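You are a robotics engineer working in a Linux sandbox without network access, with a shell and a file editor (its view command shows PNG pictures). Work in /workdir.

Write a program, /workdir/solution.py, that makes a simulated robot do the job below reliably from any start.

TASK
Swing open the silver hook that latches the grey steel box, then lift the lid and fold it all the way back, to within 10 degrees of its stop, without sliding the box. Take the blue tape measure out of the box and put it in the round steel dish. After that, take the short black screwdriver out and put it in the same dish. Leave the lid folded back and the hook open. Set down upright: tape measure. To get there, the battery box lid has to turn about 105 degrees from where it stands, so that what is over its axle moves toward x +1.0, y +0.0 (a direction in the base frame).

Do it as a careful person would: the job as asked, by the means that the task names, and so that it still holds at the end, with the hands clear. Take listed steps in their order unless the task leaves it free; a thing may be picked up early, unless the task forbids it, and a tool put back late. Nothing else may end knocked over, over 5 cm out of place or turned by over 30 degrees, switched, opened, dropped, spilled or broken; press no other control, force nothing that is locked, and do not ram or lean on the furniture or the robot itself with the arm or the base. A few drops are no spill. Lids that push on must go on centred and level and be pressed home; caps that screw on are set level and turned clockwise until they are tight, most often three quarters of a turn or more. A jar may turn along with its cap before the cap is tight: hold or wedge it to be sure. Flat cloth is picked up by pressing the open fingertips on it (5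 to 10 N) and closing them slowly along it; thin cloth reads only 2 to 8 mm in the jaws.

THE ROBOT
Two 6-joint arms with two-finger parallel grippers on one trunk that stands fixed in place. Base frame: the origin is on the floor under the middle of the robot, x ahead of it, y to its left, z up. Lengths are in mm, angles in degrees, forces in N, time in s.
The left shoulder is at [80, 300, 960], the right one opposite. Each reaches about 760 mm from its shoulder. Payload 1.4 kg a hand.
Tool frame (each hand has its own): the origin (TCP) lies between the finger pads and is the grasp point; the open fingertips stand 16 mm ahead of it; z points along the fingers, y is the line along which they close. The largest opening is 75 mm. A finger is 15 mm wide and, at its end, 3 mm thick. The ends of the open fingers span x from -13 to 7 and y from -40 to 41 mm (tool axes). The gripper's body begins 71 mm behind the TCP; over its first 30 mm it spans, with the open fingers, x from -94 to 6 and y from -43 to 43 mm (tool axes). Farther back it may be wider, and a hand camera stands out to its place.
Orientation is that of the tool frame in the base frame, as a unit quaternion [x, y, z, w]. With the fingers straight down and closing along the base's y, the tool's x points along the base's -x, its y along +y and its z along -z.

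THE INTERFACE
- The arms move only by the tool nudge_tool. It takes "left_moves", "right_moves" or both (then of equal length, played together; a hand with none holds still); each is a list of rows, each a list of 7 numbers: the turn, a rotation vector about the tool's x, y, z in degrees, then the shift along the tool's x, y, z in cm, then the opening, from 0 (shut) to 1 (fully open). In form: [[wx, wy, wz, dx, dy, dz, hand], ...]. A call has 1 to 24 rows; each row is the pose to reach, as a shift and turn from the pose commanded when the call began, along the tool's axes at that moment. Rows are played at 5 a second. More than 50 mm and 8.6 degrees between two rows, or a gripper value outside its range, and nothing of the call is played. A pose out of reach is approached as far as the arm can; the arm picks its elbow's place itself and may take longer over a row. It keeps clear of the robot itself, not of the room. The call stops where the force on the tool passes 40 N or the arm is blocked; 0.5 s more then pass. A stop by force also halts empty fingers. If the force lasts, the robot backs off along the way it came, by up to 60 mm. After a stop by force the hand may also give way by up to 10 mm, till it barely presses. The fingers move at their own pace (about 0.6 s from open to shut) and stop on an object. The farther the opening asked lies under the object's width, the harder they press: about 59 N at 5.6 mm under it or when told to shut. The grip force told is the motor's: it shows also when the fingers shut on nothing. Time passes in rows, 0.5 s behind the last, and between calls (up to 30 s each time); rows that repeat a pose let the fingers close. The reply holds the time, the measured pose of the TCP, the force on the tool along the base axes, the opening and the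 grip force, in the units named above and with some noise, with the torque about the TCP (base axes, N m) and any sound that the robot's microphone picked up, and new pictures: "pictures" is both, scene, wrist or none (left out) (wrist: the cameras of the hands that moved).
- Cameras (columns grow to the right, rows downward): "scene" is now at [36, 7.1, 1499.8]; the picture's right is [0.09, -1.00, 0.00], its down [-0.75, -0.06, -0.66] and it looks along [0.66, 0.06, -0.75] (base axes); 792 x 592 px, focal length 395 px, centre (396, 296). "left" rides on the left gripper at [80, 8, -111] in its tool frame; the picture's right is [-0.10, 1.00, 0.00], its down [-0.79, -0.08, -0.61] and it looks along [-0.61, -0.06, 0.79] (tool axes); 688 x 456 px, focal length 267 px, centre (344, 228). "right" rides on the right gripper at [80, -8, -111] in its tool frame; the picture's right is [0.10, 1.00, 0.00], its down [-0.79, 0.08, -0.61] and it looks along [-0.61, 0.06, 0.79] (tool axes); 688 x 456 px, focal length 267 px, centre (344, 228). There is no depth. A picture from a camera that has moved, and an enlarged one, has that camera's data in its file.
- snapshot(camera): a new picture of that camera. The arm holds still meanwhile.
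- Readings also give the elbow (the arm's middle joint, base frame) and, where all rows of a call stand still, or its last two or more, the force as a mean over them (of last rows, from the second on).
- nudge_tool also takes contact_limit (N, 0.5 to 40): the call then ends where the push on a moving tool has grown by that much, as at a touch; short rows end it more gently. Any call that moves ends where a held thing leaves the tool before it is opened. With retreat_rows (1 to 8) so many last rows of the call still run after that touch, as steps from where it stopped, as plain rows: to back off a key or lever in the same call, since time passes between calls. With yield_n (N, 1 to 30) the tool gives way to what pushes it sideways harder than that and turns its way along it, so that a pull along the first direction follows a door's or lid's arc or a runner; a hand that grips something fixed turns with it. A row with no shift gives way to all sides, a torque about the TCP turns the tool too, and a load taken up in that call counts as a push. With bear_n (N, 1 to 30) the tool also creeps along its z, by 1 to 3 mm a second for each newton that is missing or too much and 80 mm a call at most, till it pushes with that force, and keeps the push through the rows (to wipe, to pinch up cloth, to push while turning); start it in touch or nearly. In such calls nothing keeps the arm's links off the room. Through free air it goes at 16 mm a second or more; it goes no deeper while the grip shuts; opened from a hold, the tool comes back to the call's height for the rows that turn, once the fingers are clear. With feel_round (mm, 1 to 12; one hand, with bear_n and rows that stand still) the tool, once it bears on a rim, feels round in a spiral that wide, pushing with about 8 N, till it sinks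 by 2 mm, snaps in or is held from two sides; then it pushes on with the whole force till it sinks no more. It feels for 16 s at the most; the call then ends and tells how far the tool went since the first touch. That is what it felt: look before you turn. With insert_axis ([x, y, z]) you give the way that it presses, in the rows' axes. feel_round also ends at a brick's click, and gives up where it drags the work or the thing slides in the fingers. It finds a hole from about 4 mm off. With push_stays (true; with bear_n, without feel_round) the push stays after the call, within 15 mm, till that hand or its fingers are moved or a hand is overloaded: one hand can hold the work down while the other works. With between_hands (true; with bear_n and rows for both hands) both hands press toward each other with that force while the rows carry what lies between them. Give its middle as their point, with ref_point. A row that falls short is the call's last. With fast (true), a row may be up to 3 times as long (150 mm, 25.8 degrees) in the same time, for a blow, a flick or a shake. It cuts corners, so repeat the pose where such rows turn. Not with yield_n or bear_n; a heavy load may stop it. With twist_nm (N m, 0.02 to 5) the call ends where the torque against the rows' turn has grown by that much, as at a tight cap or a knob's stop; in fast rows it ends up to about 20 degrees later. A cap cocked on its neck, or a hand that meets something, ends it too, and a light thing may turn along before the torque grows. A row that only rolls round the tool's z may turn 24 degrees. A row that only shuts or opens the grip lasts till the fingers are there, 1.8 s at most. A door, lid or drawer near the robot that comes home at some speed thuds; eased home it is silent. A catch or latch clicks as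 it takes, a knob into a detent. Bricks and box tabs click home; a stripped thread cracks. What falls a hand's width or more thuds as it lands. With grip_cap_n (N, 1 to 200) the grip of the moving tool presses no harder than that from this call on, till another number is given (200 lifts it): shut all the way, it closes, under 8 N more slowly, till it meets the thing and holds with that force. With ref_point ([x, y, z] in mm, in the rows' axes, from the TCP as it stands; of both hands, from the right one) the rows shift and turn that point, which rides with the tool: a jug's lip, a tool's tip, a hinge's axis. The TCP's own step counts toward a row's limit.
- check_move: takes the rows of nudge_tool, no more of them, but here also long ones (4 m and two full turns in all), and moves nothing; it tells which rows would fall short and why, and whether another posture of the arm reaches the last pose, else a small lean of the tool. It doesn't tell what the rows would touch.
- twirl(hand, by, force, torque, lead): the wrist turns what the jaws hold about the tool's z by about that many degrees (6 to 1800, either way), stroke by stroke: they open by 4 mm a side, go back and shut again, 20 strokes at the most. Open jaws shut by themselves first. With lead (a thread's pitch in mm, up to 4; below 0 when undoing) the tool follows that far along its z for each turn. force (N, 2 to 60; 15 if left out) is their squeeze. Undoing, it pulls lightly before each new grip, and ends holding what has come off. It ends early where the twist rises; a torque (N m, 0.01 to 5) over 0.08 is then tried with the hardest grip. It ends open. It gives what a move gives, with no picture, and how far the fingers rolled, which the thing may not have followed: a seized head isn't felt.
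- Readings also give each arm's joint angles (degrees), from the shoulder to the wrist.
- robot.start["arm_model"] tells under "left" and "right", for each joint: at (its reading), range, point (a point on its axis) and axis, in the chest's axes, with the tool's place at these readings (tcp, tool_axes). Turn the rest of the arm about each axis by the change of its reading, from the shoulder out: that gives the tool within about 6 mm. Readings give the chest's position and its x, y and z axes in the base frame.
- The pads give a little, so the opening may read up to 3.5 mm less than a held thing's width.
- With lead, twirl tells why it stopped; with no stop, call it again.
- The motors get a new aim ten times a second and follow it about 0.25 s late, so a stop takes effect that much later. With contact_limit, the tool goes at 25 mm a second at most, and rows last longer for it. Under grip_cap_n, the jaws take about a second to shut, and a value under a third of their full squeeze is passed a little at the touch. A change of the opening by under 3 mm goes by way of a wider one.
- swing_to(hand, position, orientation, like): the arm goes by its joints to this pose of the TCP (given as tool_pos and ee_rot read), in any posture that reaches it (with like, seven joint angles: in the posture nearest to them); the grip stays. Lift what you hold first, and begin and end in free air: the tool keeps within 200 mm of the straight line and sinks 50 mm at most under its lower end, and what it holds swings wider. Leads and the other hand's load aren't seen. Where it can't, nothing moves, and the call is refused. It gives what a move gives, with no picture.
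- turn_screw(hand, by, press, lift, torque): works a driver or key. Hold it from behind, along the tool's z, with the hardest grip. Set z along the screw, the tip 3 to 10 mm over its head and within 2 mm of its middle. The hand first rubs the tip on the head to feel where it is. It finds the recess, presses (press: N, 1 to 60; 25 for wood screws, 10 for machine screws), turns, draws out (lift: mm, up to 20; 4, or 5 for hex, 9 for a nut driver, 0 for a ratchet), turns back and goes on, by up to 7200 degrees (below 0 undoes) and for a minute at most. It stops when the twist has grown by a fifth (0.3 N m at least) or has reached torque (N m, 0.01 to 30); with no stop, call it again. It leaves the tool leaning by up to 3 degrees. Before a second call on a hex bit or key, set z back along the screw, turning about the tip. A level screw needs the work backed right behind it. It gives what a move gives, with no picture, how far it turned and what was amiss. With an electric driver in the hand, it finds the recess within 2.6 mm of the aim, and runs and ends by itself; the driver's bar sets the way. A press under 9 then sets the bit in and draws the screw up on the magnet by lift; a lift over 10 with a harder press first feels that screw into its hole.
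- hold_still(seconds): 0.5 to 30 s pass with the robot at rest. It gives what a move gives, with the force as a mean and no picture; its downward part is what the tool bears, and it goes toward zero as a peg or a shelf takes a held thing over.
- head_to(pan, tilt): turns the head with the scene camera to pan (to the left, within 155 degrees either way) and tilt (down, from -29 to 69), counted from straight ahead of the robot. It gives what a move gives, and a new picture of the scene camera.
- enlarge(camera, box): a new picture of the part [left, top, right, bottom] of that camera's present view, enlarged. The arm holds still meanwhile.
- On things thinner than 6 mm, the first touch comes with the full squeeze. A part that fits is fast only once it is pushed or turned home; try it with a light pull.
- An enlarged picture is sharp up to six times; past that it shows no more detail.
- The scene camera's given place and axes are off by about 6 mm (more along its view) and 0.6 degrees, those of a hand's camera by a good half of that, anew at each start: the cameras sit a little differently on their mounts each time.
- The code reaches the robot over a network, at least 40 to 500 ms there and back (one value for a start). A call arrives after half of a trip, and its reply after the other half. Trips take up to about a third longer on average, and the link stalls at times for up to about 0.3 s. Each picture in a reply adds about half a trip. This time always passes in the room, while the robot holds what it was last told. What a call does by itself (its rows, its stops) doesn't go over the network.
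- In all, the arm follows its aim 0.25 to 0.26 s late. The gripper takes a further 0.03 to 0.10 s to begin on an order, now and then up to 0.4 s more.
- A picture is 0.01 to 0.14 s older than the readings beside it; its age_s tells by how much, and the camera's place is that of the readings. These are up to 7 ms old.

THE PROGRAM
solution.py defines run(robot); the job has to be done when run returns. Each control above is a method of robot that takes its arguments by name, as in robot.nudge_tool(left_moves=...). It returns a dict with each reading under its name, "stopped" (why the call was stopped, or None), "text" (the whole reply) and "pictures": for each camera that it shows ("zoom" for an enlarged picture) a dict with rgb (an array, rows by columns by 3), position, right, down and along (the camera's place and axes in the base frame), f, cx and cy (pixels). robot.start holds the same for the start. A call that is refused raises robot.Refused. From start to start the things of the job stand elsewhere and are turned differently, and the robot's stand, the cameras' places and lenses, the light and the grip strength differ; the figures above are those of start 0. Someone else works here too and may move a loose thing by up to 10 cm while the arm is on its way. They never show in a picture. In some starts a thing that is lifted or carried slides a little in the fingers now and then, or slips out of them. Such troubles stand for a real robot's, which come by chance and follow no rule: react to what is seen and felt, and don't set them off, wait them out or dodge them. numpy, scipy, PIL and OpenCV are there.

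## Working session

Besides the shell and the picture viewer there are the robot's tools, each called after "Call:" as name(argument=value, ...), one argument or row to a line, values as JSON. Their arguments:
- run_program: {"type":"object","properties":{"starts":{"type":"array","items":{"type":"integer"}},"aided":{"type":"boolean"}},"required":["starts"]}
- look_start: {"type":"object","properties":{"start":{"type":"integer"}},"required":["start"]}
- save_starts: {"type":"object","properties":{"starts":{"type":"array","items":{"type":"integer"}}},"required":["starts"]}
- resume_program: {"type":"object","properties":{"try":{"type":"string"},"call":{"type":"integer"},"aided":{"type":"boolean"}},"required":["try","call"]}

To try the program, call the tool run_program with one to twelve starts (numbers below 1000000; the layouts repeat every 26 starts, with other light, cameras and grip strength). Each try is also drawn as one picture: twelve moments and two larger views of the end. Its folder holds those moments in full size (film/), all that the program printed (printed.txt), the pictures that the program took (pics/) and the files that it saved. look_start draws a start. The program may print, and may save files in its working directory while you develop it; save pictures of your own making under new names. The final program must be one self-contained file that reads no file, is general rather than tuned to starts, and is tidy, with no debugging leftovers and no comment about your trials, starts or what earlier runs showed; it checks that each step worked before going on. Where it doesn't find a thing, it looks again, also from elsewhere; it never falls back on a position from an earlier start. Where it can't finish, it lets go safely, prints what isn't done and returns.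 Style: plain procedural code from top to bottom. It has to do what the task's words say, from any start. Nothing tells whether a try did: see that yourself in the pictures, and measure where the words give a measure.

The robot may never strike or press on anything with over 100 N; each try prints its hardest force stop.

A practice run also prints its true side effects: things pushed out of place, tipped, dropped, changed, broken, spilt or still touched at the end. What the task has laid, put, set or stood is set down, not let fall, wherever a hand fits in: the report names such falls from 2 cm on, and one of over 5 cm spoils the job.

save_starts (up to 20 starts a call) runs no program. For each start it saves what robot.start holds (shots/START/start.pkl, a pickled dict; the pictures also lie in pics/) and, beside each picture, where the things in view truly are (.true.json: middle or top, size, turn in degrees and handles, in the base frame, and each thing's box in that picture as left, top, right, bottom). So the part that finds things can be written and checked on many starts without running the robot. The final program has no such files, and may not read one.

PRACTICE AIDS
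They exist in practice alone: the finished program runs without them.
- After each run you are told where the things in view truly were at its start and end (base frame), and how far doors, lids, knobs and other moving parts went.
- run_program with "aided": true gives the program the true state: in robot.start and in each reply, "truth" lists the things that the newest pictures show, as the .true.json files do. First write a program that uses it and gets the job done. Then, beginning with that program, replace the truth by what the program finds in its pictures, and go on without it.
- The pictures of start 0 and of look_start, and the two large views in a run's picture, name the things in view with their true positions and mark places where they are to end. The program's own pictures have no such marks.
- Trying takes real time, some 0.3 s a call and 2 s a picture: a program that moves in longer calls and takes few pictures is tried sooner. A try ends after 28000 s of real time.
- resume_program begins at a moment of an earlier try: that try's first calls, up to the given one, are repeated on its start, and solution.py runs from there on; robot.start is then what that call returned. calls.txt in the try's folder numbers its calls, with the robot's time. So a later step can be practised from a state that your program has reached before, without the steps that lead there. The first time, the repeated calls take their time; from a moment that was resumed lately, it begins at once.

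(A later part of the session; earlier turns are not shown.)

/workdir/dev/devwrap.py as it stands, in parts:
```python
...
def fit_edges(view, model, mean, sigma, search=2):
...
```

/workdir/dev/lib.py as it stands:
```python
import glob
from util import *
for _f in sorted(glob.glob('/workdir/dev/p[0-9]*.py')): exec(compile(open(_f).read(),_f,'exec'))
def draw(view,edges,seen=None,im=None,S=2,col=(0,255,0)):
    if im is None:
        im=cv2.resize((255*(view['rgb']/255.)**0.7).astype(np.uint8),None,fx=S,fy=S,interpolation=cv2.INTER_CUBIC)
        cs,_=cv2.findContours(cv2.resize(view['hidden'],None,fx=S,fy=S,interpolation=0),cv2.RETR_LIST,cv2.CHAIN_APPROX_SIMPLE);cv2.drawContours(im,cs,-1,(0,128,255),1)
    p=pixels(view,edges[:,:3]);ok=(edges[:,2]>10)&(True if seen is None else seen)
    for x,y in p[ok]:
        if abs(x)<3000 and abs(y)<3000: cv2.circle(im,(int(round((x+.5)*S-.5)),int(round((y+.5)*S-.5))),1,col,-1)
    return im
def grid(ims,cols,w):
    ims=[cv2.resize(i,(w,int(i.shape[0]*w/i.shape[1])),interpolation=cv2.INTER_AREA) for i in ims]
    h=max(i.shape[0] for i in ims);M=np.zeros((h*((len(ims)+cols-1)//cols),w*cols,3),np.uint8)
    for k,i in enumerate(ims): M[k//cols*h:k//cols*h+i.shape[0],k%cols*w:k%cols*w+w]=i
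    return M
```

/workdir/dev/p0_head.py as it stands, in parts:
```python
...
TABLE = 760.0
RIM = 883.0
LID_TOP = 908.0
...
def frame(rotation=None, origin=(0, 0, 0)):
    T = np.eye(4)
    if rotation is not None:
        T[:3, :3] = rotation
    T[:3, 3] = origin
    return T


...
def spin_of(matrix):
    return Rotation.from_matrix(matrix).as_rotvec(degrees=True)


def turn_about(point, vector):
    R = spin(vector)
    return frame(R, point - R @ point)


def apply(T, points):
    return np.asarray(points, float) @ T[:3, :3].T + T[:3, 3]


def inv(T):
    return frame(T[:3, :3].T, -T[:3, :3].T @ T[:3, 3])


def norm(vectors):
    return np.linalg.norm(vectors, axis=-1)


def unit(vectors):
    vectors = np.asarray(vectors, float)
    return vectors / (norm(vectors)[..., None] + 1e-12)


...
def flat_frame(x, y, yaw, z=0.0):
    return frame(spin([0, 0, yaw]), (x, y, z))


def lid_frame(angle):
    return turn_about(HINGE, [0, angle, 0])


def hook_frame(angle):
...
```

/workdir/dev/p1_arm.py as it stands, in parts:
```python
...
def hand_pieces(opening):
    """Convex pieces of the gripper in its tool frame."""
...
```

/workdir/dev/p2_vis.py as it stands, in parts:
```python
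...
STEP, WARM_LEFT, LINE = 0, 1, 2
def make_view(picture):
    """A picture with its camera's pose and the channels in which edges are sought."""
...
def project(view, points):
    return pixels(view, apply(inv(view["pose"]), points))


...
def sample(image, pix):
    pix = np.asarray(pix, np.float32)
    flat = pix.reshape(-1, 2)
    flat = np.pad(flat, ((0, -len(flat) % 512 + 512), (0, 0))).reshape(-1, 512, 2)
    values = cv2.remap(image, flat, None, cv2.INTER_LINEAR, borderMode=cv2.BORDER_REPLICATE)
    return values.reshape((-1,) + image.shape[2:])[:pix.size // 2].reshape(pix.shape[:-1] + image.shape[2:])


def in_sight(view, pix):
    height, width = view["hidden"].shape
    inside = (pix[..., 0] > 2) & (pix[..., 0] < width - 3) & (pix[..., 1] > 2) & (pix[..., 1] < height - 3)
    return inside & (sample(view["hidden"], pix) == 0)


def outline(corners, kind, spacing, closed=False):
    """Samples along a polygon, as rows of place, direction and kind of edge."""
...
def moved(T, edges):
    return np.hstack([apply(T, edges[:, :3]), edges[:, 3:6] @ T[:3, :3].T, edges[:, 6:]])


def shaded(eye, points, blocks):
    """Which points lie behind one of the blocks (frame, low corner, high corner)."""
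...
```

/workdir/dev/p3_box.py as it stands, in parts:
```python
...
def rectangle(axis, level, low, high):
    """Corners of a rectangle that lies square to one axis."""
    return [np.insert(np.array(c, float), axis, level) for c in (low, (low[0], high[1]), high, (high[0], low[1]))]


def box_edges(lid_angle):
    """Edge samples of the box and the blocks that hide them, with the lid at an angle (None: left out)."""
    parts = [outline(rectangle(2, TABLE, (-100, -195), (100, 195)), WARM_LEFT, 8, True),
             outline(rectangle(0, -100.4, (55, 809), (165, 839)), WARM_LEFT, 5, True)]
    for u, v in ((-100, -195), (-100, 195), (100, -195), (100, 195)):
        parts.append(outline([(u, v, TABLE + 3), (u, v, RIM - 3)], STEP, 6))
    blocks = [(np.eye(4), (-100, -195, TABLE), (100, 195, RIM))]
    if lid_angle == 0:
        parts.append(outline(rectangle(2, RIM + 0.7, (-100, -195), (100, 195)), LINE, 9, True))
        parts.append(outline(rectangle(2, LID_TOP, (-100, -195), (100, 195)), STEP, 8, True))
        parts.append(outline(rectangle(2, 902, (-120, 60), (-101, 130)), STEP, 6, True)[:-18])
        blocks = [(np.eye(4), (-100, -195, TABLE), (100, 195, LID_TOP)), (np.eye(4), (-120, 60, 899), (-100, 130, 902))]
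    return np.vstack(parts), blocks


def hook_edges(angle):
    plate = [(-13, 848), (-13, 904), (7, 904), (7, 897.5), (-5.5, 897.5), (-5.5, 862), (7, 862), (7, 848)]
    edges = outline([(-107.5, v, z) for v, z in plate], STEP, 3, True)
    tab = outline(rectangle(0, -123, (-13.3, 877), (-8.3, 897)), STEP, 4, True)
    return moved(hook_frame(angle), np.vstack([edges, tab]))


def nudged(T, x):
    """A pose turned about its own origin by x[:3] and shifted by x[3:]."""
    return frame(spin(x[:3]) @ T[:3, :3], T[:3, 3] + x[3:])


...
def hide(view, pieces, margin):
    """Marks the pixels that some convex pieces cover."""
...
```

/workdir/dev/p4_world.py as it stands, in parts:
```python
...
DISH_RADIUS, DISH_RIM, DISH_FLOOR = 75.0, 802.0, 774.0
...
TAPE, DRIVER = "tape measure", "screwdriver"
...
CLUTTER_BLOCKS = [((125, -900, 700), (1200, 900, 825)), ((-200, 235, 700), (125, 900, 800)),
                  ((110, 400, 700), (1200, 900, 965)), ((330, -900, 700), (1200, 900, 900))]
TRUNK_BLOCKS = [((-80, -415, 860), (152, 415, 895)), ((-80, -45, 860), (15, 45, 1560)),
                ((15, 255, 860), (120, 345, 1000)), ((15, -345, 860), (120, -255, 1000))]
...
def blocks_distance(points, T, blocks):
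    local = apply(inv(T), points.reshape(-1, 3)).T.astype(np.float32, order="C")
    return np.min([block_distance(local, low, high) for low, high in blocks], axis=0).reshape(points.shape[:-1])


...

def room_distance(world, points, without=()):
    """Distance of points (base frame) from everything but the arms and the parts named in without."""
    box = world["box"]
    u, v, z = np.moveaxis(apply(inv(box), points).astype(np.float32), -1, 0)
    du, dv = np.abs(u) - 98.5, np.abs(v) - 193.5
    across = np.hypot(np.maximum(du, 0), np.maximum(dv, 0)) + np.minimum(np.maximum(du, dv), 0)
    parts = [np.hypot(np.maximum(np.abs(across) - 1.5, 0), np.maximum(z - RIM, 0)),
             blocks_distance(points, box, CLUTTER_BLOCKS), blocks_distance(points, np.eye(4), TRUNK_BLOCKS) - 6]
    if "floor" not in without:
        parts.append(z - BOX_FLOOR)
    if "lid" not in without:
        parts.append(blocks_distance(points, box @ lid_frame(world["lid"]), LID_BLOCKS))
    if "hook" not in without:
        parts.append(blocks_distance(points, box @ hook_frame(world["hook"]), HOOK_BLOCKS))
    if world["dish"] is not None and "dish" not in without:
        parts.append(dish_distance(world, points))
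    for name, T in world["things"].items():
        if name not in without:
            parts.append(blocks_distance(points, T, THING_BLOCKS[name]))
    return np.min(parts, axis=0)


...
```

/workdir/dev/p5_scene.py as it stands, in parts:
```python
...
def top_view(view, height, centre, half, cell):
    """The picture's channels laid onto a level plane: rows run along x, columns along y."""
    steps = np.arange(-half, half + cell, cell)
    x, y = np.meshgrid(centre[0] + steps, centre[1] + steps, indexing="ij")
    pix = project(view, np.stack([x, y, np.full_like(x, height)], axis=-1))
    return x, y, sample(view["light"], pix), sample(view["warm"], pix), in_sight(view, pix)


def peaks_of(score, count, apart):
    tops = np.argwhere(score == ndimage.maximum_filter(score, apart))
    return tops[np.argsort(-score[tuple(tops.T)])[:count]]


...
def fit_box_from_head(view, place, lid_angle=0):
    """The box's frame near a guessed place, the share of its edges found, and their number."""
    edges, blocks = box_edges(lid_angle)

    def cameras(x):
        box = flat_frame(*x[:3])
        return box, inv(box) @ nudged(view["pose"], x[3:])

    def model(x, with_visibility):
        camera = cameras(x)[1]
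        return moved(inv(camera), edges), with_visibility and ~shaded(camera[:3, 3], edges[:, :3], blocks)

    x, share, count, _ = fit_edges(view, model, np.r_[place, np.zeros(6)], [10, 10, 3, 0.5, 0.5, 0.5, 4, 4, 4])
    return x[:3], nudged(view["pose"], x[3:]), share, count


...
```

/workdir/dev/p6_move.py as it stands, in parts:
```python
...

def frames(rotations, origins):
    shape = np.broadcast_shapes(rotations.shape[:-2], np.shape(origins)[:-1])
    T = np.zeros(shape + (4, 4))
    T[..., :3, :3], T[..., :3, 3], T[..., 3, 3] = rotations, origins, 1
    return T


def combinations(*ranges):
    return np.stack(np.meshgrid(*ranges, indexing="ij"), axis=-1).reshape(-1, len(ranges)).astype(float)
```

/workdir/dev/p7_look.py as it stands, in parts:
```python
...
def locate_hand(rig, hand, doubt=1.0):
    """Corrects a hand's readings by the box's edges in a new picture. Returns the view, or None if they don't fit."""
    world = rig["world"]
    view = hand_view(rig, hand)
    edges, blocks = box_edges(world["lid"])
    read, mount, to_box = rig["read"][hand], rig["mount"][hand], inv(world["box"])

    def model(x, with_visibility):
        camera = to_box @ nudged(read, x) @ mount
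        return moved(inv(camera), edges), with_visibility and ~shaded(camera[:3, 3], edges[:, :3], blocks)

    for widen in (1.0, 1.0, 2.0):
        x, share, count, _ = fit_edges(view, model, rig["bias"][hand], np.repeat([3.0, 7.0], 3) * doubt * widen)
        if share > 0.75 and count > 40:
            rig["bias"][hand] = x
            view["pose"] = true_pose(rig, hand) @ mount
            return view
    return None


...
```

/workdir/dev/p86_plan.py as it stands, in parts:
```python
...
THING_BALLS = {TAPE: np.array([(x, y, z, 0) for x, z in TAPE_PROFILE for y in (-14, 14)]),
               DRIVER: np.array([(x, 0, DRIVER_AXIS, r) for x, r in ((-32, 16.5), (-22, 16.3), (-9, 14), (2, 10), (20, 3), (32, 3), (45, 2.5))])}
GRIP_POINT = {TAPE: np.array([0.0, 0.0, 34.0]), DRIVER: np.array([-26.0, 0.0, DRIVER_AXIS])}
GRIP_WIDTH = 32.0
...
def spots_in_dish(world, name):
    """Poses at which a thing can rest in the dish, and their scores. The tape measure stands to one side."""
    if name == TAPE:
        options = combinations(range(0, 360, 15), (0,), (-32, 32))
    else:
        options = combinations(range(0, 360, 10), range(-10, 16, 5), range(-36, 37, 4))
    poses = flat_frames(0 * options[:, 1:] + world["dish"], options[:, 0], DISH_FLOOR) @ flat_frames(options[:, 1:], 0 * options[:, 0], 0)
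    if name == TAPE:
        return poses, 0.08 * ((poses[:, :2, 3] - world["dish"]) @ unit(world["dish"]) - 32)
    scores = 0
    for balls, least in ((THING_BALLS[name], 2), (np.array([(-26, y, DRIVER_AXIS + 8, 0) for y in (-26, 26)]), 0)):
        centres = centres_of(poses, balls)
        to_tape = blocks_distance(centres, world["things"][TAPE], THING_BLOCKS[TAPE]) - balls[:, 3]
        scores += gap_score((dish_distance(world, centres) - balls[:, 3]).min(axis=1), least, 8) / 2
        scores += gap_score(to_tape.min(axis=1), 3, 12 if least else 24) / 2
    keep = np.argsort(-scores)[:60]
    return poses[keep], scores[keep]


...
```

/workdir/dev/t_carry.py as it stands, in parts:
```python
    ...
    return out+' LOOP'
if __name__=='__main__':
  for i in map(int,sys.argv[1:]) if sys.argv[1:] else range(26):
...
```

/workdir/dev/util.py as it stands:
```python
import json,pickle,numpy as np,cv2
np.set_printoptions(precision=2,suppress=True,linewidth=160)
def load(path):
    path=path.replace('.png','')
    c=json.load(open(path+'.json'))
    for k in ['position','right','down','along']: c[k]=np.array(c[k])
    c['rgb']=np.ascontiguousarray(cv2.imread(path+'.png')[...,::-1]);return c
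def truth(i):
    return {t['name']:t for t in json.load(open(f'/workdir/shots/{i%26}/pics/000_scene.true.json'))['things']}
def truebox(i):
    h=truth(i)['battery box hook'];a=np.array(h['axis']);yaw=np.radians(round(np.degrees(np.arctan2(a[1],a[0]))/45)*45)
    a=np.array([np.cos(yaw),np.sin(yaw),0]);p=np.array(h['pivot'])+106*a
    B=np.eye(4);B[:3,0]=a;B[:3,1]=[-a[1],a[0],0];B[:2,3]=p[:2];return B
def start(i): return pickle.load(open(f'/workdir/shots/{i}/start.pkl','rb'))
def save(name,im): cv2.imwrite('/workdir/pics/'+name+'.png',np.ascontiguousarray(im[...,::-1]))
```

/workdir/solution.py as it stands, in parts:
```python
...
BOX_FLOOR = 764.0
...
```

```bash
cd /workdir/dev; python3 - <<'E'
s=open('p3_box.py').read()
i=s.index('def box_edges');j=s.index('def hook_edges')
s=s[:i]+'''def lid_edges(angle):
    """Edge samples of the lifted lid, seen from its inside or its outside, and the blocks that it consists of."""
    rings = [rectangle(2, 884, (-100, -195), (100, 195)), rectangle(2, 905, (-97, -192), (97, 192)), rectangle(2, LID_TOP, (-100, -195), (100, 195))]
    parts = [outline(ring, STEP, 10, True) for ring in rings] + [outline(rectangle(2, 899, (-120, 60), (-101, 130)), STEP, 6, True)[:-18]]
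    blocks = [(lid_frame(angle), low, high) for low, high in walls(884, LID_TOP) + [((-100, -195, 905), (100, 195, LID_TOP))]]
    return moved(lid_frame(angle), np.vstack(parts)), blocks


def walls(low, high):
    return [((-100, -195, low), (-97, 195, high)), ((97, -195, low), (100, 195, high)),
            ((-100, -195, low), (100, -192, high)), ((-100, 192, low), (100, 195, high))]


def box_edges(lid_angle):
    """Edge samples of the box, with its lid shut or open, and the blocks that hide them."""
    parts = [outline(rectangle(2, TABLE, (-100, -195), (100, 195)), WARM_LEFT, 8, True),
             outline(rectangle(0, -100.4, (55, 809), (165, 839)), WARM_LEFT, 5, True)]
    for u, v in ((-100, -195), (-100, 195), (100, -195), (100, 195)):
        parts.append(outline([(u, v, TABLE + 3), (u, v, RIM - 3)], STEP, 6))
    if lid_angle == 0:
        parts.append(outline(rectangle(2, RIM + 0.7, (-100, -195), (100, 195)), LINE, 9, True))
        parts.append(outline(rectangle(2, LID_TOP, (-100, -195), (100, 195)), STEP, 8, True))
        parts.append(outline(rectangle(2, 902, (-120, 60), (-101, 130)), STEP, 6, True)[:-18])
        return np.vstack(parts), [(np.eye(4), (-100, -195, TABLE), (100, 195, LID_TOP)), (np.eye(4), (-120, 60, 899), (-100, 130, 902))]
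    lid, blocks = lid_edges(lid_angle)
    parts += [outline(rectangle(2, RIM, (-u, -v), (u, v)), STEP, 8, True) for u, v in ((100, 195), (97, 192))]
    parts.append(outline(rectangle(2, BOX_FLOOR, (-97, -192), (97, 192)), STEP, 10, True))
    blocks += [(np.eye(4), low, high) for low, high in walls(TABLE, RIM) + [((-100, -195, TABLE), (100, 195, BOX_FLOOR))]]
    return np.vstack(parts + [lid]), blocks


'''+s[j:]
open('p3_box.py','w').write(s)
E
python3 - <<'E'
from lib import *
d=pickle.load(open('../runs/006_start1/dev.pkl','rb'));V=d['views']
ims=[]
for f,k in (('088_zoom',-4),('094_left',-2),('096_left',-1),('087_scene',-5)):
    B=V[k][2]['box'];v=make_view(load('../runs/006_start1/pics/'+f));v['pose']=V[k][1]
    e,bl=box_edges(105)
    if 'left' in f:
        hide(v,[apply(nudged(V[k][5]['left'],V[k][3]['left']),p) for p in hand_pieces(75)],3)
        read,mount=V[k][5]['left'],V[k][4]['left']
        def model(x,w):
            c=inv(B)@nudged(read,x)@mount
            return moved(inv(c),e),w and ~shaded(c[:3,3],e[:,:3],bl)
        x,sh,n,se=fit_edges(v,model,V[k][3]['left'],np.repeat([3.,7],3));print(V[k][3]['left'],x,sh,n,se)
        ims.append(draw(v,*model(x,True)))
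    else:
        p,cam,sh,n=fit_box_from_head(v,np.r_[B[:2,3],0],105);print(p,sh,n);c=inv(flat_frame(*p))@cam
        ims.append(draw(v,moved(inv(c),e),~shaded(c[:3,3],e[:,:3],bl)))
save('m1',grid(ims[:3],2,900))
E
```

```text
[504.98  -4.67  -0.67] 0.8846787479406919 607
[ 6.65  1.44 -3.74  0.75 -5.21 -0.66] [ 0.58 -1.17 -5.94 -0.88 -6.    0.62] 0.9047619047619048 441 [0.07 0.09 0.07 0.3  0.18 0.25]
[ 6.65  1.44 -3.74  0.75 -5.21 -0.66] [ 2.03 -1.24 -5.99 -1.22 -2.43 -1.8 ] 0.9357142857142857 280 [0.13 0.09 0.14 0.3  1.03 0.23]
[507.5   -4.55  -0.86] 0.9514824797843666 742
```

View /workdir/pics/m1.png

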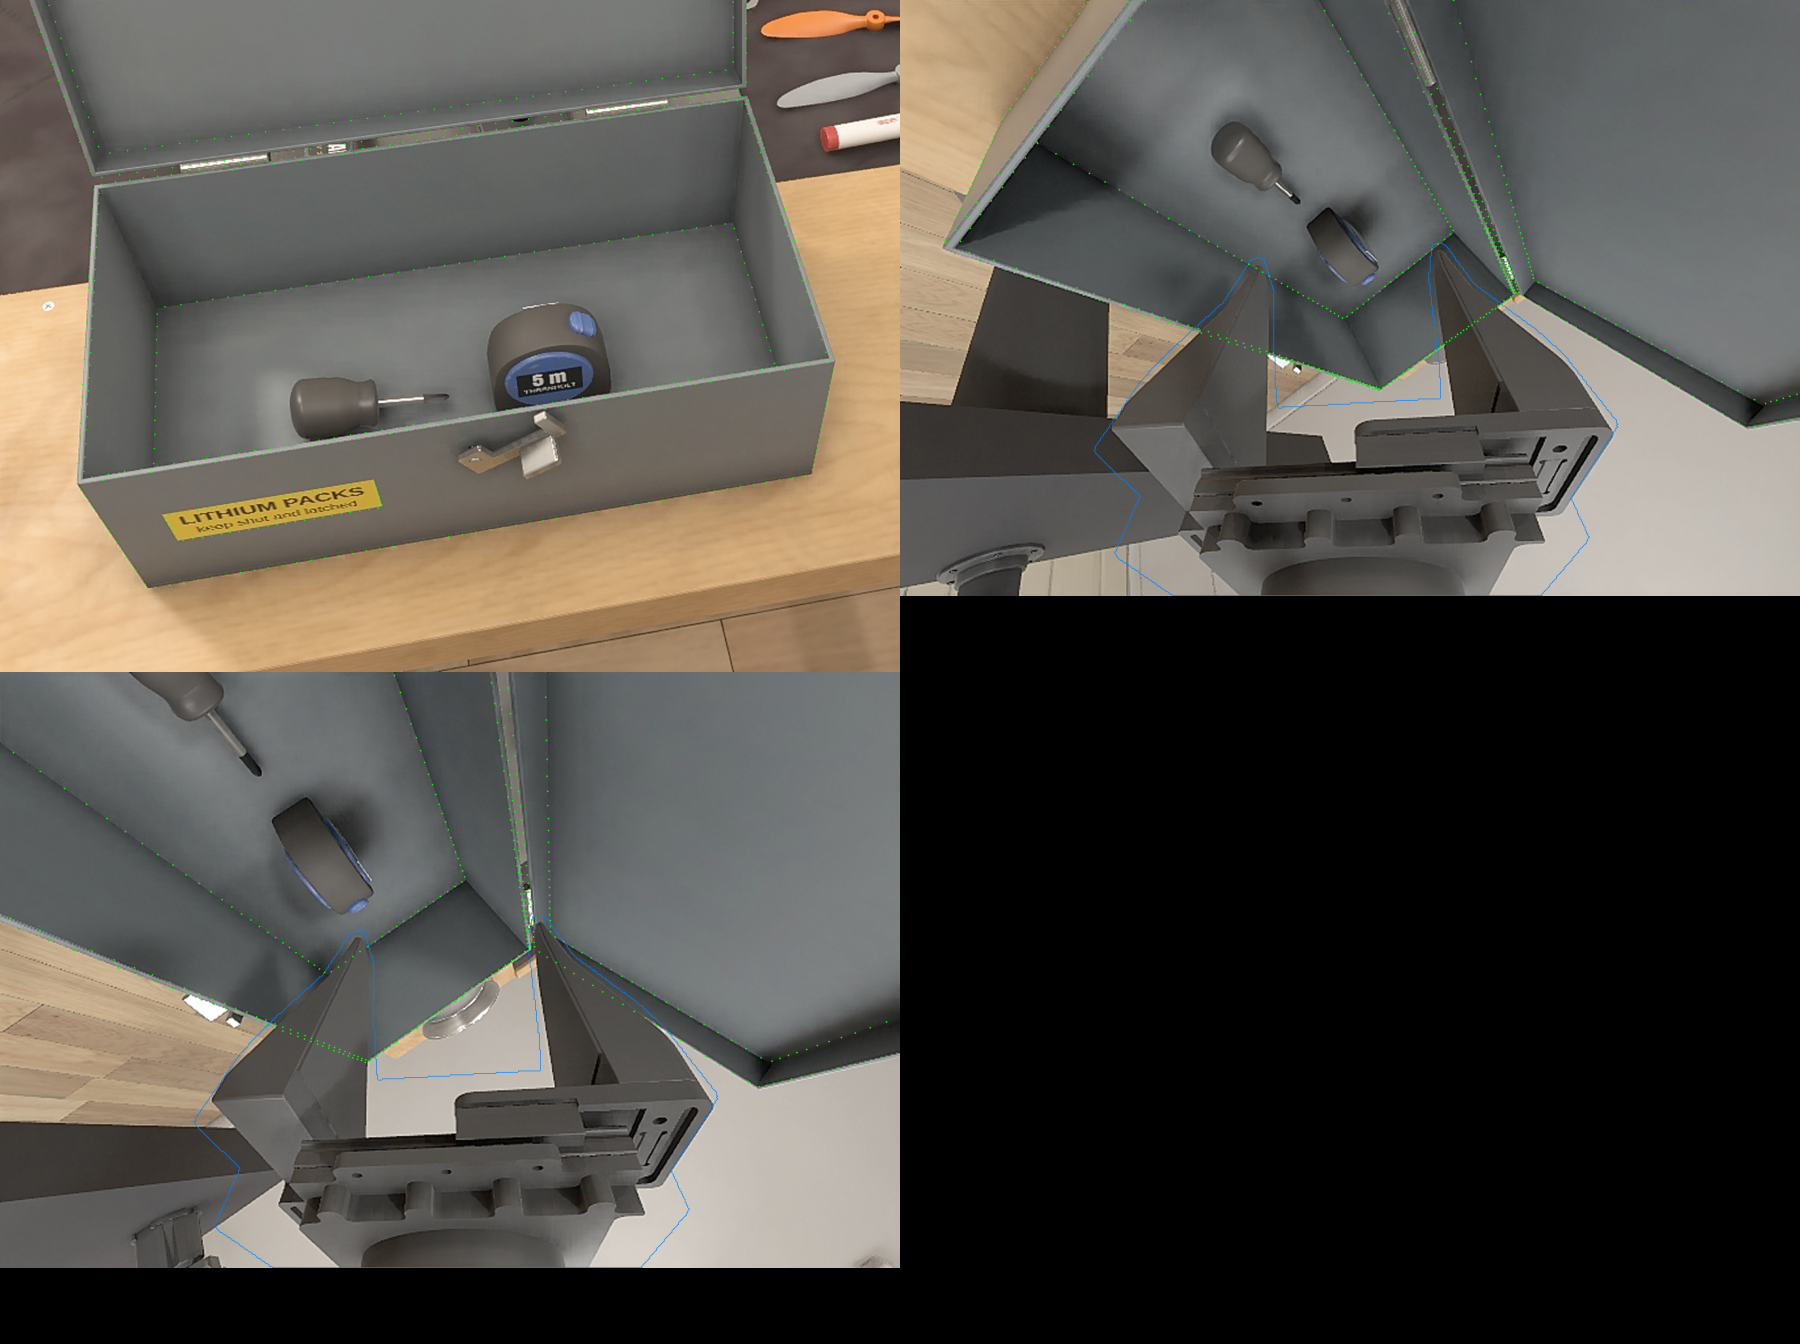

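```bash
cd /workdir/dev; cat > p55_things.py <<'E'


# ---------------------------------------------------------------- finding the dish and the loose things

def circle(radius, count):
    angles = np.arange(count) * 2 * np.pi / count
    return radius * np.c_[np.cos(angles), np.sin(angles)]


TAPE_PROFILE = np.vstack([[(-35.5, 15), (-35.5, 3), (-33, 0), (33, 0), (35.5, 3), (35.5, 15)], circle(34, 24)[:13] + (0, 31)])
TAPE_DISC = circle(26, 24) + (0, 31)
DRIVER_AXIS = 16.5
DRIVER_PROFILE = [(-47.5, 7), (-45, 13), (-40, 17.3), (-27, 17.3), (-16, 16), (2, 13.8), (5, 9)]
THING_HULLS = {TAPE: np.vstack([np.insert(ring, 1, side * y, axis=1) for ring, y in ((TAPE_PROFILE, 12.5), (TAPE_DISC, 15)) for side in (1, -1)]),
               DRIVER: np.vstack([np.insert(circle(r, 16) + (0, DRIVER_AXIS), 0, x, axis=1) for x, r in DRIVER_PROFILE])}


def thing_edges(name, eye, spacing=4.0):
    """Edge samples of a thing as it is seen from a point, in its own frame."""
    rays = THING_HULLS[name] - eye
    look = unit(rays.mean(axis=0))
    right = unit(np.cross(look, (0.3, 0.9, 0.1)))
    flat = rays @ np.array([right, np.cross(look, right)]).T / (rays @ look)[:, None]
    ring = THING_HULLS[name][cv2.convexHull(flat.astype(np.float32), returnPoints=False)[:, 0]]
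    steps = np.roll(ring, -1, axis=0) - ring
    lengths = norm(np.cross(steps, look))
    ends = np.cumsum(lengths)
    marks = np.arange(spacing / 2, ends[-1], spacing)
    k = np.searchsorted(ends, marks)
    parts = [np.c_[ring[k] + steps[k] * (1 - (ends[k] - marks) / lengths[k])[:, None], unit(steps[k]), np.full(len(k), STEP)]]
    if name == DRIVER:
        side = 2.5 * unit(np.cross((1, 0, 0), look))
        shaft = np.array([(6 + 10 * max(look[0], 0), 0, DRIVER_AXIS), (44, 0, DRIVER_AXIS)])
        parts += [outline(shaft + side, STEP, spacing), outline(shaft - side, STEP, spacing)]
    elif abs(look[1]) > 0.35:
        parts.append(outline(np.insert(TAPE_DISC, 1, -14 * np.sign(look[1]), axis=1)[::int(spacing / 4)], STEP, 2 * spacing, True))
    return np.vstack(parts)


def support_height(world, places):
    """Height of what a thing rests on at some places: the box's floor, the dish's or the bench."""
    u, v = np.moveaxis((places - world["box"][:2, 3]) @ world["box"][:2, :2], -1, 0)
    height = np.where((np.abs(u) < 100) & (np.abs(v) < 195), BOX_FLOOR, TABLE)
    return height if world["dish"] is None else np.where(norm(places - world["dish"]) < DISH_RADIUS, DISH_FLOOR, height)


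def unshaded(world, eye, points):
    """Which points (base frame) are not hidden from an eye by the box or by the dish's wall."""
    to_box = inv(world["box"])
    seen = ~shaded(apply(to_box, eye), apply(to_box, points), box_blocks(world["lid"]))
    if world["dish"] is not None:
        share = (DISH_RIM - points[:, 2:]) / np.maximum(eye[2] - points[:, 2:], 1)
        at_rim = points[:, :2] + (eye[:2] - points[:, :2]) * share
        seen &= (norm(points[:, :2] - world["dish"]) > 66) | (share[:, 0] < 0) | (norm(at_rim - world["dish"]) < 70)
    return seen


def thing_guesses(world, view, name, middle, half):
    """Places and turns at which the picture shows an outline like a thing's, within a rectangle of the box frame."""
    eye, step = view["pose"][:3, 3], 4.0
    blur = 0.6 * step * view["f"] / norm(apply(world["box"], (*middle, TABLE)) - eye)
    channels = [cv2.GaussianBlur(view[key], (0, 0), blur) for key in ("light", "warm")]
    slopes = np.dstack([cv2.Sobel(channel, cv2.CV_32F, dx, 1 - dx, ksize=1) * blur for channel in channels for dx in (1, 0)])
    fine = combinations(*[(np.arange(12) - 5.5) * step] * 2)
    fine = np.c_[fine, 0 * fine[:, 0]] @ world["box"][:3, :3].T
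    cells = combinations(*[m + 12 * step * (np.arange(n) - (n - 1) / 2) for m, n in zip(middle, np.ceil(np.divide(half, 6 * step)))])
    guesses = []
    for cell in apply(world["box"], np.c_[cells, 0 * cells[:, 0]]):
        places = cell + fine
        places[:, 2] = support_height(world, places[:, :2])
        centres = places + (0, 0, 25)
        usable = unshaded(world, eye, centres) & in_sight(view, project(view, centres)) & (wall_distance(world, centres) > 13)
        if not usable.any():
            continue
        places, scores = places[usable], []
        turns = np.arange(0, 180 if name == TAPE else 360, 15)
        for turn in turns:
            pose = flat_frame(0, 0, turn)
            edges = moved(pose, thing_edges(name, apply(inv(pose), eye - places.mean(axis=0)), 8.0))
            pix = project(view, places[:, None] + edges[:, :3])
            along = unit(project(view, places[0] + edges[:, :3] + edges[:, 3:6]) - pix[0]).astype(np.float32)
            slope = sample(slopes, pix)
            across = np.hypot(*(slope[..., k] * along[:, 1] - slope[..., k + 1] * along[:, 0] for k in (0, 2)))
            lengthwise = np.hypot(*(slope[..., k] * along[:, 0] + slope[..., k + 1] * along[:, 1] for k in (0, 2)))
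            scores.append(((across - lengthwise) / (across + lengthwise + 0.08) * in_sight(view, pix)).mean(axis=1))
        k, i = np.unravel_index(np.argmax(scores), (len(turns), len(places)))
        guesses.append((scores[k][i], places[i, 0], places[i, 1], turns[k]))
    return [guess[1:] for guess in sorted(guesses, reverse=True)[:4]]


def fit_thing(world, view, name, pose_of, sigma):
    """Fits the pose pose_of(x) of a thing, with x about zero. Returns the pose and how sure the fit is (0 to 1)."""
    eye, to_camera, shape = view["pose"][:3, 3], inv(view["pose"]), {}

    def model(x, with_visibility):
        pose = pose_of(x)
        if with_visibility:
            shape["edges"] = thing_edges(name, apply(inv(pose), eye), 4.0)
        return moved(to_camera @ pose, shape["edges"]), with_visibility and unshaded(world, eye, apply(pose, shape["edges"][:, :3]))

    x, share, count, _ = fit_edges(view, model, np.zeros(len(sigma)), sigma)
    return pose_of(x), share * min(1.0, count / 28)


def colours_fit(world, view, name, pose):
    """Whether the picture is black with some blue where the tape measure would be, or plain black for the screwdriver."""
    inner = apply(pose, THING_HULLS[name].mean(axis=0) + 0.93 * (THING_HULLS[name] - THING_HULLS[name].mean(axis=0)))
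    inner = inner[unshaded(world, view["pose"][:3, 3], inner)]
    mask = np.zeros_like(view["hidden"])
    if len(inner) > 2:
        cv2.fillConvexPoly(mask, cv2.convexHull(project(view, inner).astype(np.int32)), 1)
    warm = view["warm"][mask > view["hidden"]]
    return len(warm) > 30 and (np.mean(warm < np.percentile(warm, 80) - 0.4) > 0.015) == (name == TAPE)


def find_thing(world, view, name, middle, half):
    """The pose of a thing that rests within a rectangle of the box frame, or None if the picture doesn't show it."""
    best, least = None, 0.68
    for x, y, turn in thing_guesses(world, view, name, middle, half):
        height = float(support_height(world, np.array([x, y])))
        for flip in (0, 180) if name == DRIVER else (0,):
            start = flat_frame(x, y, turn, height) @ turn_about(np.array([-21.0, 0, 0]), (0, 0, flip))
            pose, sure = fit_thing(world, view, name, lambda d: nudged(start, np.r_[0, 0, d[0], d[1:]]), [8, 3, 3, 1])
            if sure > least and colours_fit(world, view, name, pose):
                best, least = pose, sure
    return best


def dish_edges():
    rings = ((DISH_RADIUS - 0.5, DISH_RIM - 1, STEP), (62, DISH_FLOOR, LINE))
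    return np.vstack([outline(np.insert(circle(radius, 60), 2, height, axis=1), kind, 10, True) for radius, height, kind in rings])


def find_dish(world, view, middle, half):
    """The middle of the dish, sought in a square round a point, or None."""
    cell = 3.0
    x, y, light, warm, seen = top_view(view, DISH_RIM, middle, half + DISH_RADIUS, cell)
    offsets = np.stack(np.meshgrid(*[np.arange(-27, 28) * cell] * 2, indexing="ij"), axis=-1)
    ring = np.abs(norm(offsets) - DISH_RADIUS) < cell
    slopes = np.array([[cv2.Sobel(cv2.GaussianBlur(channel, (0, 0), 1.0), cv2.CV_32F, dy, dx, ksize=3) for dx, dy in ((1, 0), (0, 1))] for channel in (light, warm)])
    doubled = ((slopes[:, 0] + 1j * slopes[:, 1]) ** 2).sum(axis=0)
    doubled *= seen / (np.abs(doubled) + 0.05)
    kernel = ring * np.exp(2j * np.arctan2(offsets[..., 1], offsets[..., 0])) / ring.sum()
    score = cv2.filter2D(doubled.real.astype(np.float32), -1, kernel.real) + cv2.filter2D(doubled.imag.astype(np.float32), -1, kernel.imag)
    edges, eye, best, least = dish_edges(), view["pose"][:3, 3], None, 0.7

    def model(place, with_visibility):
        placed = moved(frame(None, (*place[:2], place[2])), edges)
        return moved(inv(view["pose"]), placed), with_visibility and unshaded(dict(world, dish=place[:2]), eye, placed[:, :3])

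    for i, j in peaks_of(score, 3, 15):
        place, share, count, _ = fit_edges(view, model, (x[i, j], y[i, j], 0), (4, 4, 2))
        if share > least and count > 35:
            best, least = place[:2], share
    return best
E
python3 - <<'E'
s=open('p3_box.py').read()
i=s.index('def lid_edges');j=s.index('def hook_edges')
s=s[:i]+'''def walls(low, high):
    return [((-100, -195, low), (-97, 195, high)), ((97, -195, low), (100, 195, high)),
            ((-100, -195, low), (100, -192, high)), ((-100, 192, low), (100, 195, high))]


def box_blocks(lid_angle):
    """The box as blocks (frame, low corner, high corner) that hide what lies behind them."""
    if lid_angle == 0:
        return [(np.eye(4), (-100, -195, TABLE), (100, 195, LID_TOP)), (np.eye(4), (-120, 60, 899), (-100, 130, 902))]
    body = walls(TABLE, RIM) + [((-100, -195, TABLE), (100, 195, BOX_FLOOR))]
    lid = walls(884, LID_TOP) + [((-100, -195, 905), (100, 195, LID_TOP))]
    return [(np.eye(4), *block) for block in body] + [(lid_frame(lid_angle), *block) for block in lid]


def lid_edges(angle):
    rings = [rectangle(2, 884, (-100, -195), (100, 195)), rectangle(2, 905, (-97, -192), (97, 192)), rectangle(2, LID_TOP, (-100, -195), (100, 195))]
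    lip = outline([(-101, 60, 900), (-120, 60, 900), (-120, 130, 900), (-101, 130, 900)], STEP, 6)
    return moved(lid_frame(angle), np.vstack([outline(ring, STEP, 10, True) for ring in rings] + [lip]))


def box_edges(lid_angle):
    """Edge samples of the box, with its lid shut or open."""
    parts = [outline(rectangle(2, TABLE, (-100, -195), (100, 195)), WARM_LEFT, 8, True),
             outline(rectangle(0, -100.4, (55, 809), (165, 839)), WARM_LEFT, 5, True)]
    for u, v in ((-100, -195), (-100, 195), (100, -195), (100, 195)):
        parts.append(outline([(u, v, TABLE + 3), (u, v, RIM - 3)], STEP, 6))
    if lid_angle == 0:
        parts.append(outline(rectangle(2, RIM + 0.7, (-100, -195), (100, 195)), LINE, 9, True))
        parts.append(outline(rectangle(2, LID_TOP, (-100, -195), (100, 195)), STEP, 8, True))
        parts.append(outline([(-101, 60, 902), (-120, 60, 902), (-120, 130, 902), (-101, 130, 902)], STEP, 6))
    else:
        parts += [outline(rectangle(2, RIM, (-u, -v), (u, v)), STEP, 8, True) for u, v in ((100, 195), (97, 192))]
        parts += [outline(rectangle(2, BOX_FLOOR, (-97, -192), (97, 192)), STEP, 10, True), lid_edges(lid_angle)]
    return np.vstack(parts)


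'''+s[j:]
open('p3_box.py','w').write(s)
for f in ('p5_scene.py','p7_look.py'):
    s=open(f).read()
    s=s.replace('edges, blocks = box_edges(lid_angle)','edges, blocks = box_edges(lid_angle), box_blocks(lid_angle)').replace('edges, blocks = box_edges(world["lid"])','edges, blocks = box_edges(world["lid"]), box_blocks(world["lid"])')
    open(f,'w').write(s)
s=open('p4_world.py').read()
s=s.replace('''def room_distance(world, points, without=()):
    """Distance of points (base frame) from everything but the arms and the parts named in without."""
    box = world["box"]
    u, v, z = np.moveaxis(apply(inv(box), points).astype(np.float32), -1, 0)
    du, dv = np.abs(u) - 98.5, np.abs(v) - 193.5
    across = np.hypot(np.maximum(du, 0), np.maximum(dv, 0)) + np.minimum(np.maximum(du, dv), 0)
    parts = [np.hypot(np.maximum(np.abs(across) - 1.5, 0), np.maximum(z - RIM, 0)),
             blocks_distance(points, box, CLUTTER_BLOCKS), blocks_distance(points, np.eye(4), TRUNK_BLOCKS) - 6]
    if "floor" not in without:
        parts.append(z - BOX_FLOOR)
''','''def wall_distance(world, points):
    u, v, z = np.moveaxis(apply(inv(world["box"]), points).astype(np.float32), -1, 0)
    du, dv = np.abs(u) - 98.5, np.abs(v) - 193.5
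    across = np.hypot(np.maximum(du, 0), np.maximum(dv, 0)) + np.minimum(np.maximum(du, dv), 0)
    return np.hypot(np.maximum(np.abs(across) - 1.5, 0), np.maximum(z - RIM, 0))


def room_distance(world, points, without=()):
    """Distance of points (base frame) from everything but the arms and the parts named in without."""
    box = world["box"]
    parts = [wall_distance(world, points), blocks_distance(points, box, CLUTTER_BLOCKS), blocks_distance(points, np.eye(4), TRUNK_BLOCKS) - 6]
    if "floor" not in without:
        parts.append(points[..., 2] - BOX_FLOOR)
''')
open('p4_world.py','w').write(s)
s=open('p86_plan.py').read()
import re
s=re.sub(r'TAPE_PROFILE = .*\nDRIVER_AXIS = 16.5\n','',s)
open('p86_plan.py','w').write(s)
s=open('p6_move.py').read()
i=s.index('def frames(');tail=s[i:];open('p6_move.py','w').write(s[:i].rstrip()+'\n')
s=open('p0_head.py').read()
s=s.replace('def lid_frame',tail.strip()+'\n\n\ndef lid_frame');open('p0_head.py','w').write(s)
E
mv p5_scene.py p50_scene.py; python3 - <<'E'
from lib import *
import time
d=pickle.load(open('../runs/006_start1/dev.pkl','rb'));V=d['views']
ims=[]
for f,k in (('088_zoom',-4),('094_left',-2),('096_left',-1),('087_scene',-5),('089_zoom',-3)):
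    w=V[k][2];B=w['box'];v=make_view(load('../runs/006_start1/pics/'+f));v['pose']=V[k][1]
    e,bl=box_edges(105),box_blocks(105)
    if 'left' in f:
        hide(v,[apply(nudged(V[k][5]['left'],V[k][3]['left']),p) for p in hand_pieces(75)],3)
        read,mount=V[k][5]['left'],V[k][4]['left']
        def model(x,w):
            c=inv(B)@nudged(read,x)@mount
            return moved(inv(c),e),w and ~shaded(c[:3,3],e[:,:3],bl)
        x,sh,n,se=fit_edges(v,model,V[k][3]['left'],np.repeat([3.,7],3));v['pose']=nudged(read,x)@mount
    elif f!='089_zoom':
        p,cam,sh,n=fit_box_from_head(v,np.r_[B[:2,3],0],105);v['pose']=B@inv(flat_frame(*p))@cam
    im=None
    if f in('087_scene','089_zoom'):
        t=time.time();dd=find_dish(w,v,B[:2,3],600);print(f,'dish',dd is not None and apply(inv(B),np.r_[dd,0]),time.time()-t)
    for name in (TAPE,DRIVER):
        t=time.time();P=find_thing(w,v,name,(0,0),(90,185));t=time.time()-t
        if P is None: print(f,name,None,t);continue
        S=inv(B)@P;print(f,name,S[:3,3],np.degrees(np.arctan2(S[1,0],S[0,0])).round(1),'%.1f'%t,fit_thing(w,v,name,lambda d:nudged(P,d),[.1]*6)[1])
        im=draw(v,moved(inv(v['pose'])@P,thing_edges(name,apply(inv(P),v['pose'][:3,3]))),im=im,S=4)
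    if im is not None and 'scene' not in f:
        c=(4*project(v,apply(B,(-10,5,790)))).astype(int);r=600 if 'zoom' in f else 380
        ims.append(im[max(0,c[1]-r*2//3):c[1]+r*2//3,max(0,c[0]-r):c[0]+r])
save('m1',grid(ims,2,800))
E
```

```text
088_zoom tape measure None 1.1503355503082275
088_zoom screwdriver [-13.03  59.66 764.09] -96.7 2.1 0.7413793103448276
094_left tape measure [-12.98 -51.34 764.1 ] 90.4 1.6 0.8490566037735849
094_left screwdriver [ -9.75  59.93 763.84] -89.3 2.8 0.9814814814814815
096_left tape measure None 1.5058956146240234
096_left screwdriver None 2.4119763374328613
087_scene dish [   4.84 -421.14    0.  ] 0.3008534908294678
087_scene tape measure [ -9.27 -49.78 764.11] 89.2 1.6 0.9629629629629629
087_scene screwdriver [-13.    59.61 763.82] -93.4 2.7 0.9482758620689655
089_zoom dish [   1.88 -417.46    0.  ] 0.29863882064819336
089_zoom tape measure None 0.11299514770507812
089_zoom screwdriver None 0.11360526084899902
```

View /workdir/pics/m1.png

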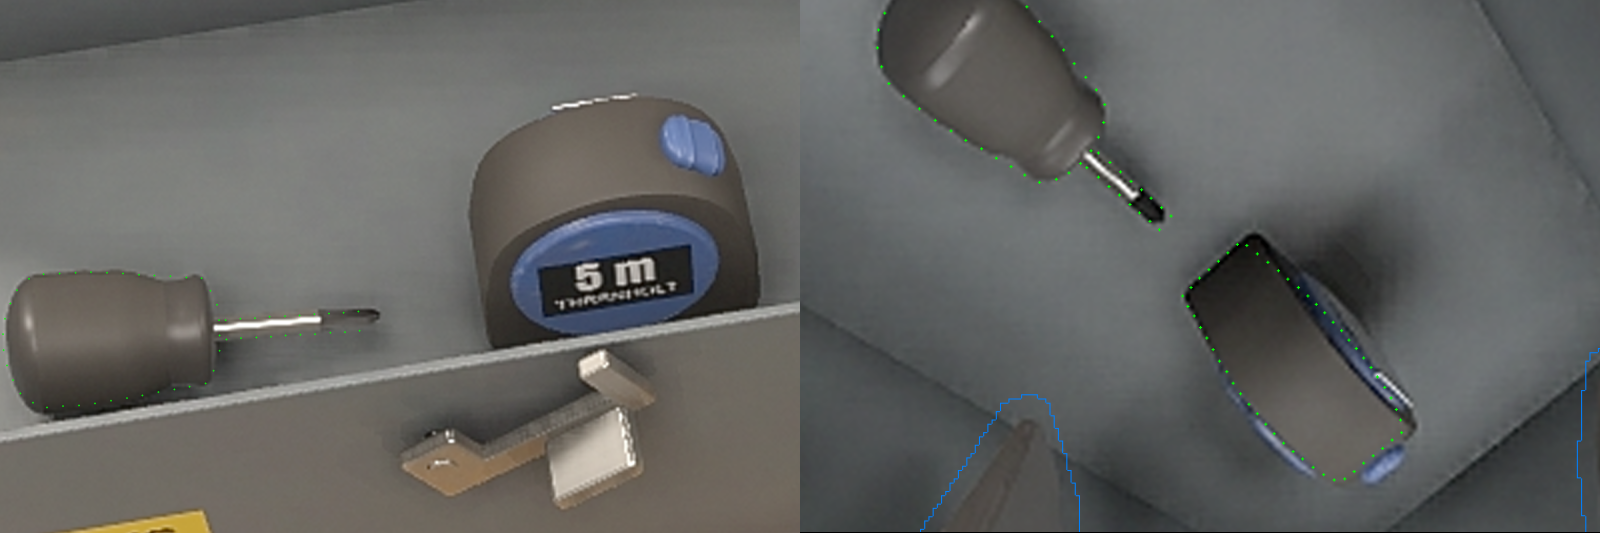

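```bash
cd /workdir/dev; cat > t_shape.py <<'E'
from lib import *
def views006():
    d=pickle.load(open('../runs/006_start1/dev.pkl','rb'));V=d['views'];out=[]
    for f,k in (('088_zoom',-4),('094_left',-2),('096_left',-1)):
        w=V[k][2];B=w['box'];v=make_view(load('../runs/006_start1/pics/'+f));v['pose']=V[k][1]
        e,bl=box_edges(105),box_blocks(105)
        if 'left' in f:
            hide(v,[apply(nudged(V[k][5]['left'],V[k][3]['left']),p) for p in hand_pieces(75)],3)
            read,mount=V[k][5]['left'],V[k][4]['left']
            def model(x,w):
                c=inv(B)@nudged(read,x)@mount
                return moved(inv(c),e),w and ~shaded(c[:3,3],e[:,:3],bl)
            x,sh,n,se=fit_edges(v,model,V[k][3]['left'],np.repeat([3.,7],3));v['pose']=nudged(read,x)@mount
        else:
            p,cam,sh,n=fit_box_from_head(v,np.r_[B[:2,3],0],105);v['pose']=B@inv(flat_frame(*p))@cam
        out.append((w,v))
    return out
def crop(v,P,name,r=62,S=6):
    im=draw(v,moved(inv(v['pose'])@P,thing_edges(name,apply(inv(P),v['pose'][:3,3]),4.)),S=S)
    C=apply(P,(0,0,25));c=(S*project(v,C)).astype(int);r=int(S*r*v['f']/apply(inv(v['pose']),C)[2])
    im=np.pad(im,((r,r),(r,r),(0,0)));return im[c[1]:c[1]+2*r,c[0]:c[0]+2*r]
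if __name__=='__main__':
    ims=[]
    for name,pl in ((TAPE,(-11,-50)),(DRIVER,(-10,60))):
        for w,v in views006():
            P=w['box']@flat_frame(*pl,-90,764)
            ims.append(crop(v,P,name,55))
            Q,s=fit_thing(w,v,name,lambda d:nudged(P,np.r_[0,0,d[0],d[1:]]),[8,3,3,1]);S=inv(P)@Q;print(name,S[:3,3],spin_of(S[:3,:3])[2].round(1),s,colours_fit(w,v,name,Q))
    save('m1',grid(ims,3,560))
E
python3 - <<'E'
s=open('p55_things.py').read()
s=s.replace("((TAPE_PROFILE, 12.5), (TAPE_DISC, 15))","((TAPE_PROFILE, 14.2), (TAPE_DISC, 16))").replace("-14 * np.sign","-15 * np.sign")
s=s.replace("np.insert(circle(r, 16) + (0, DRIVER_AXIS), 0, x, axis=1) for x, r in DRIVER_PROFILE","circle(r, 16) @ np.eye(3)[1:] + on_driver_axis(x) for x, r in DRIVER_PROFILE")
s=s.replace('''TAPE_PROFILE = np''','''def on_driver_axis(x):
    """The screwdriver rests on its tapered handle, so that its tip points a little downward."""
    return np.array([x, 0.0, 16.5 - 0.07 * (x + 30)])


TAPE_PROFILE = np''',1).replace("DRIVER_AXIS = 16.5\n","")
s=s.replace("np.array([(6 + 10 * max(look[0], 0), 0, DRIVER_AXIS), (44, 0, DRIVER_AXIS)])","np.array([on_driver_axis(6 + 10 * max(look[0], 0)), on_driver_axis(44)])")
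open('p55_things.py','w').write(s)
s=open('p86_plan.py').read()
s=s.replace("(x, 0, DRIVER_AXIS, r) for","(*on_driver_axis(x), r) for").replace("np.array([-26.0, 0.0, DRIVER_AXIS])","on_driver_axis(-28)").replace("(-26, y, DRIVER_AXIS + 8, 0)","(-28, y, 24, 0)").replace("(-22, 16.3), (-9, 14), (2, 10)","(-22, 15.9), (-9, 14), (0, 10)")
open('p86_plan.py','w').write(s)
E
python3 t_shape.py
```

```text
tape measure [-0.38  1.67  0.1 ] 1.6 0.6575342465753424 True
tape measure [ 1.22 -0.95  0.21] -1.0 0.9074074074074074 True
tape measure [-0.   -1.16 -0.04] -1.0 0.8888888888888888 False
screwdriver [ 0.56 -1.16 -0.11] -3.7 0.6101694915254238 True
screwdriver [-0.21 -0.1   0.07] -0.1 0.9811320754716981 True
screwdriver [-0.3   0.12 -0.01] -0.4 0.875 True
```

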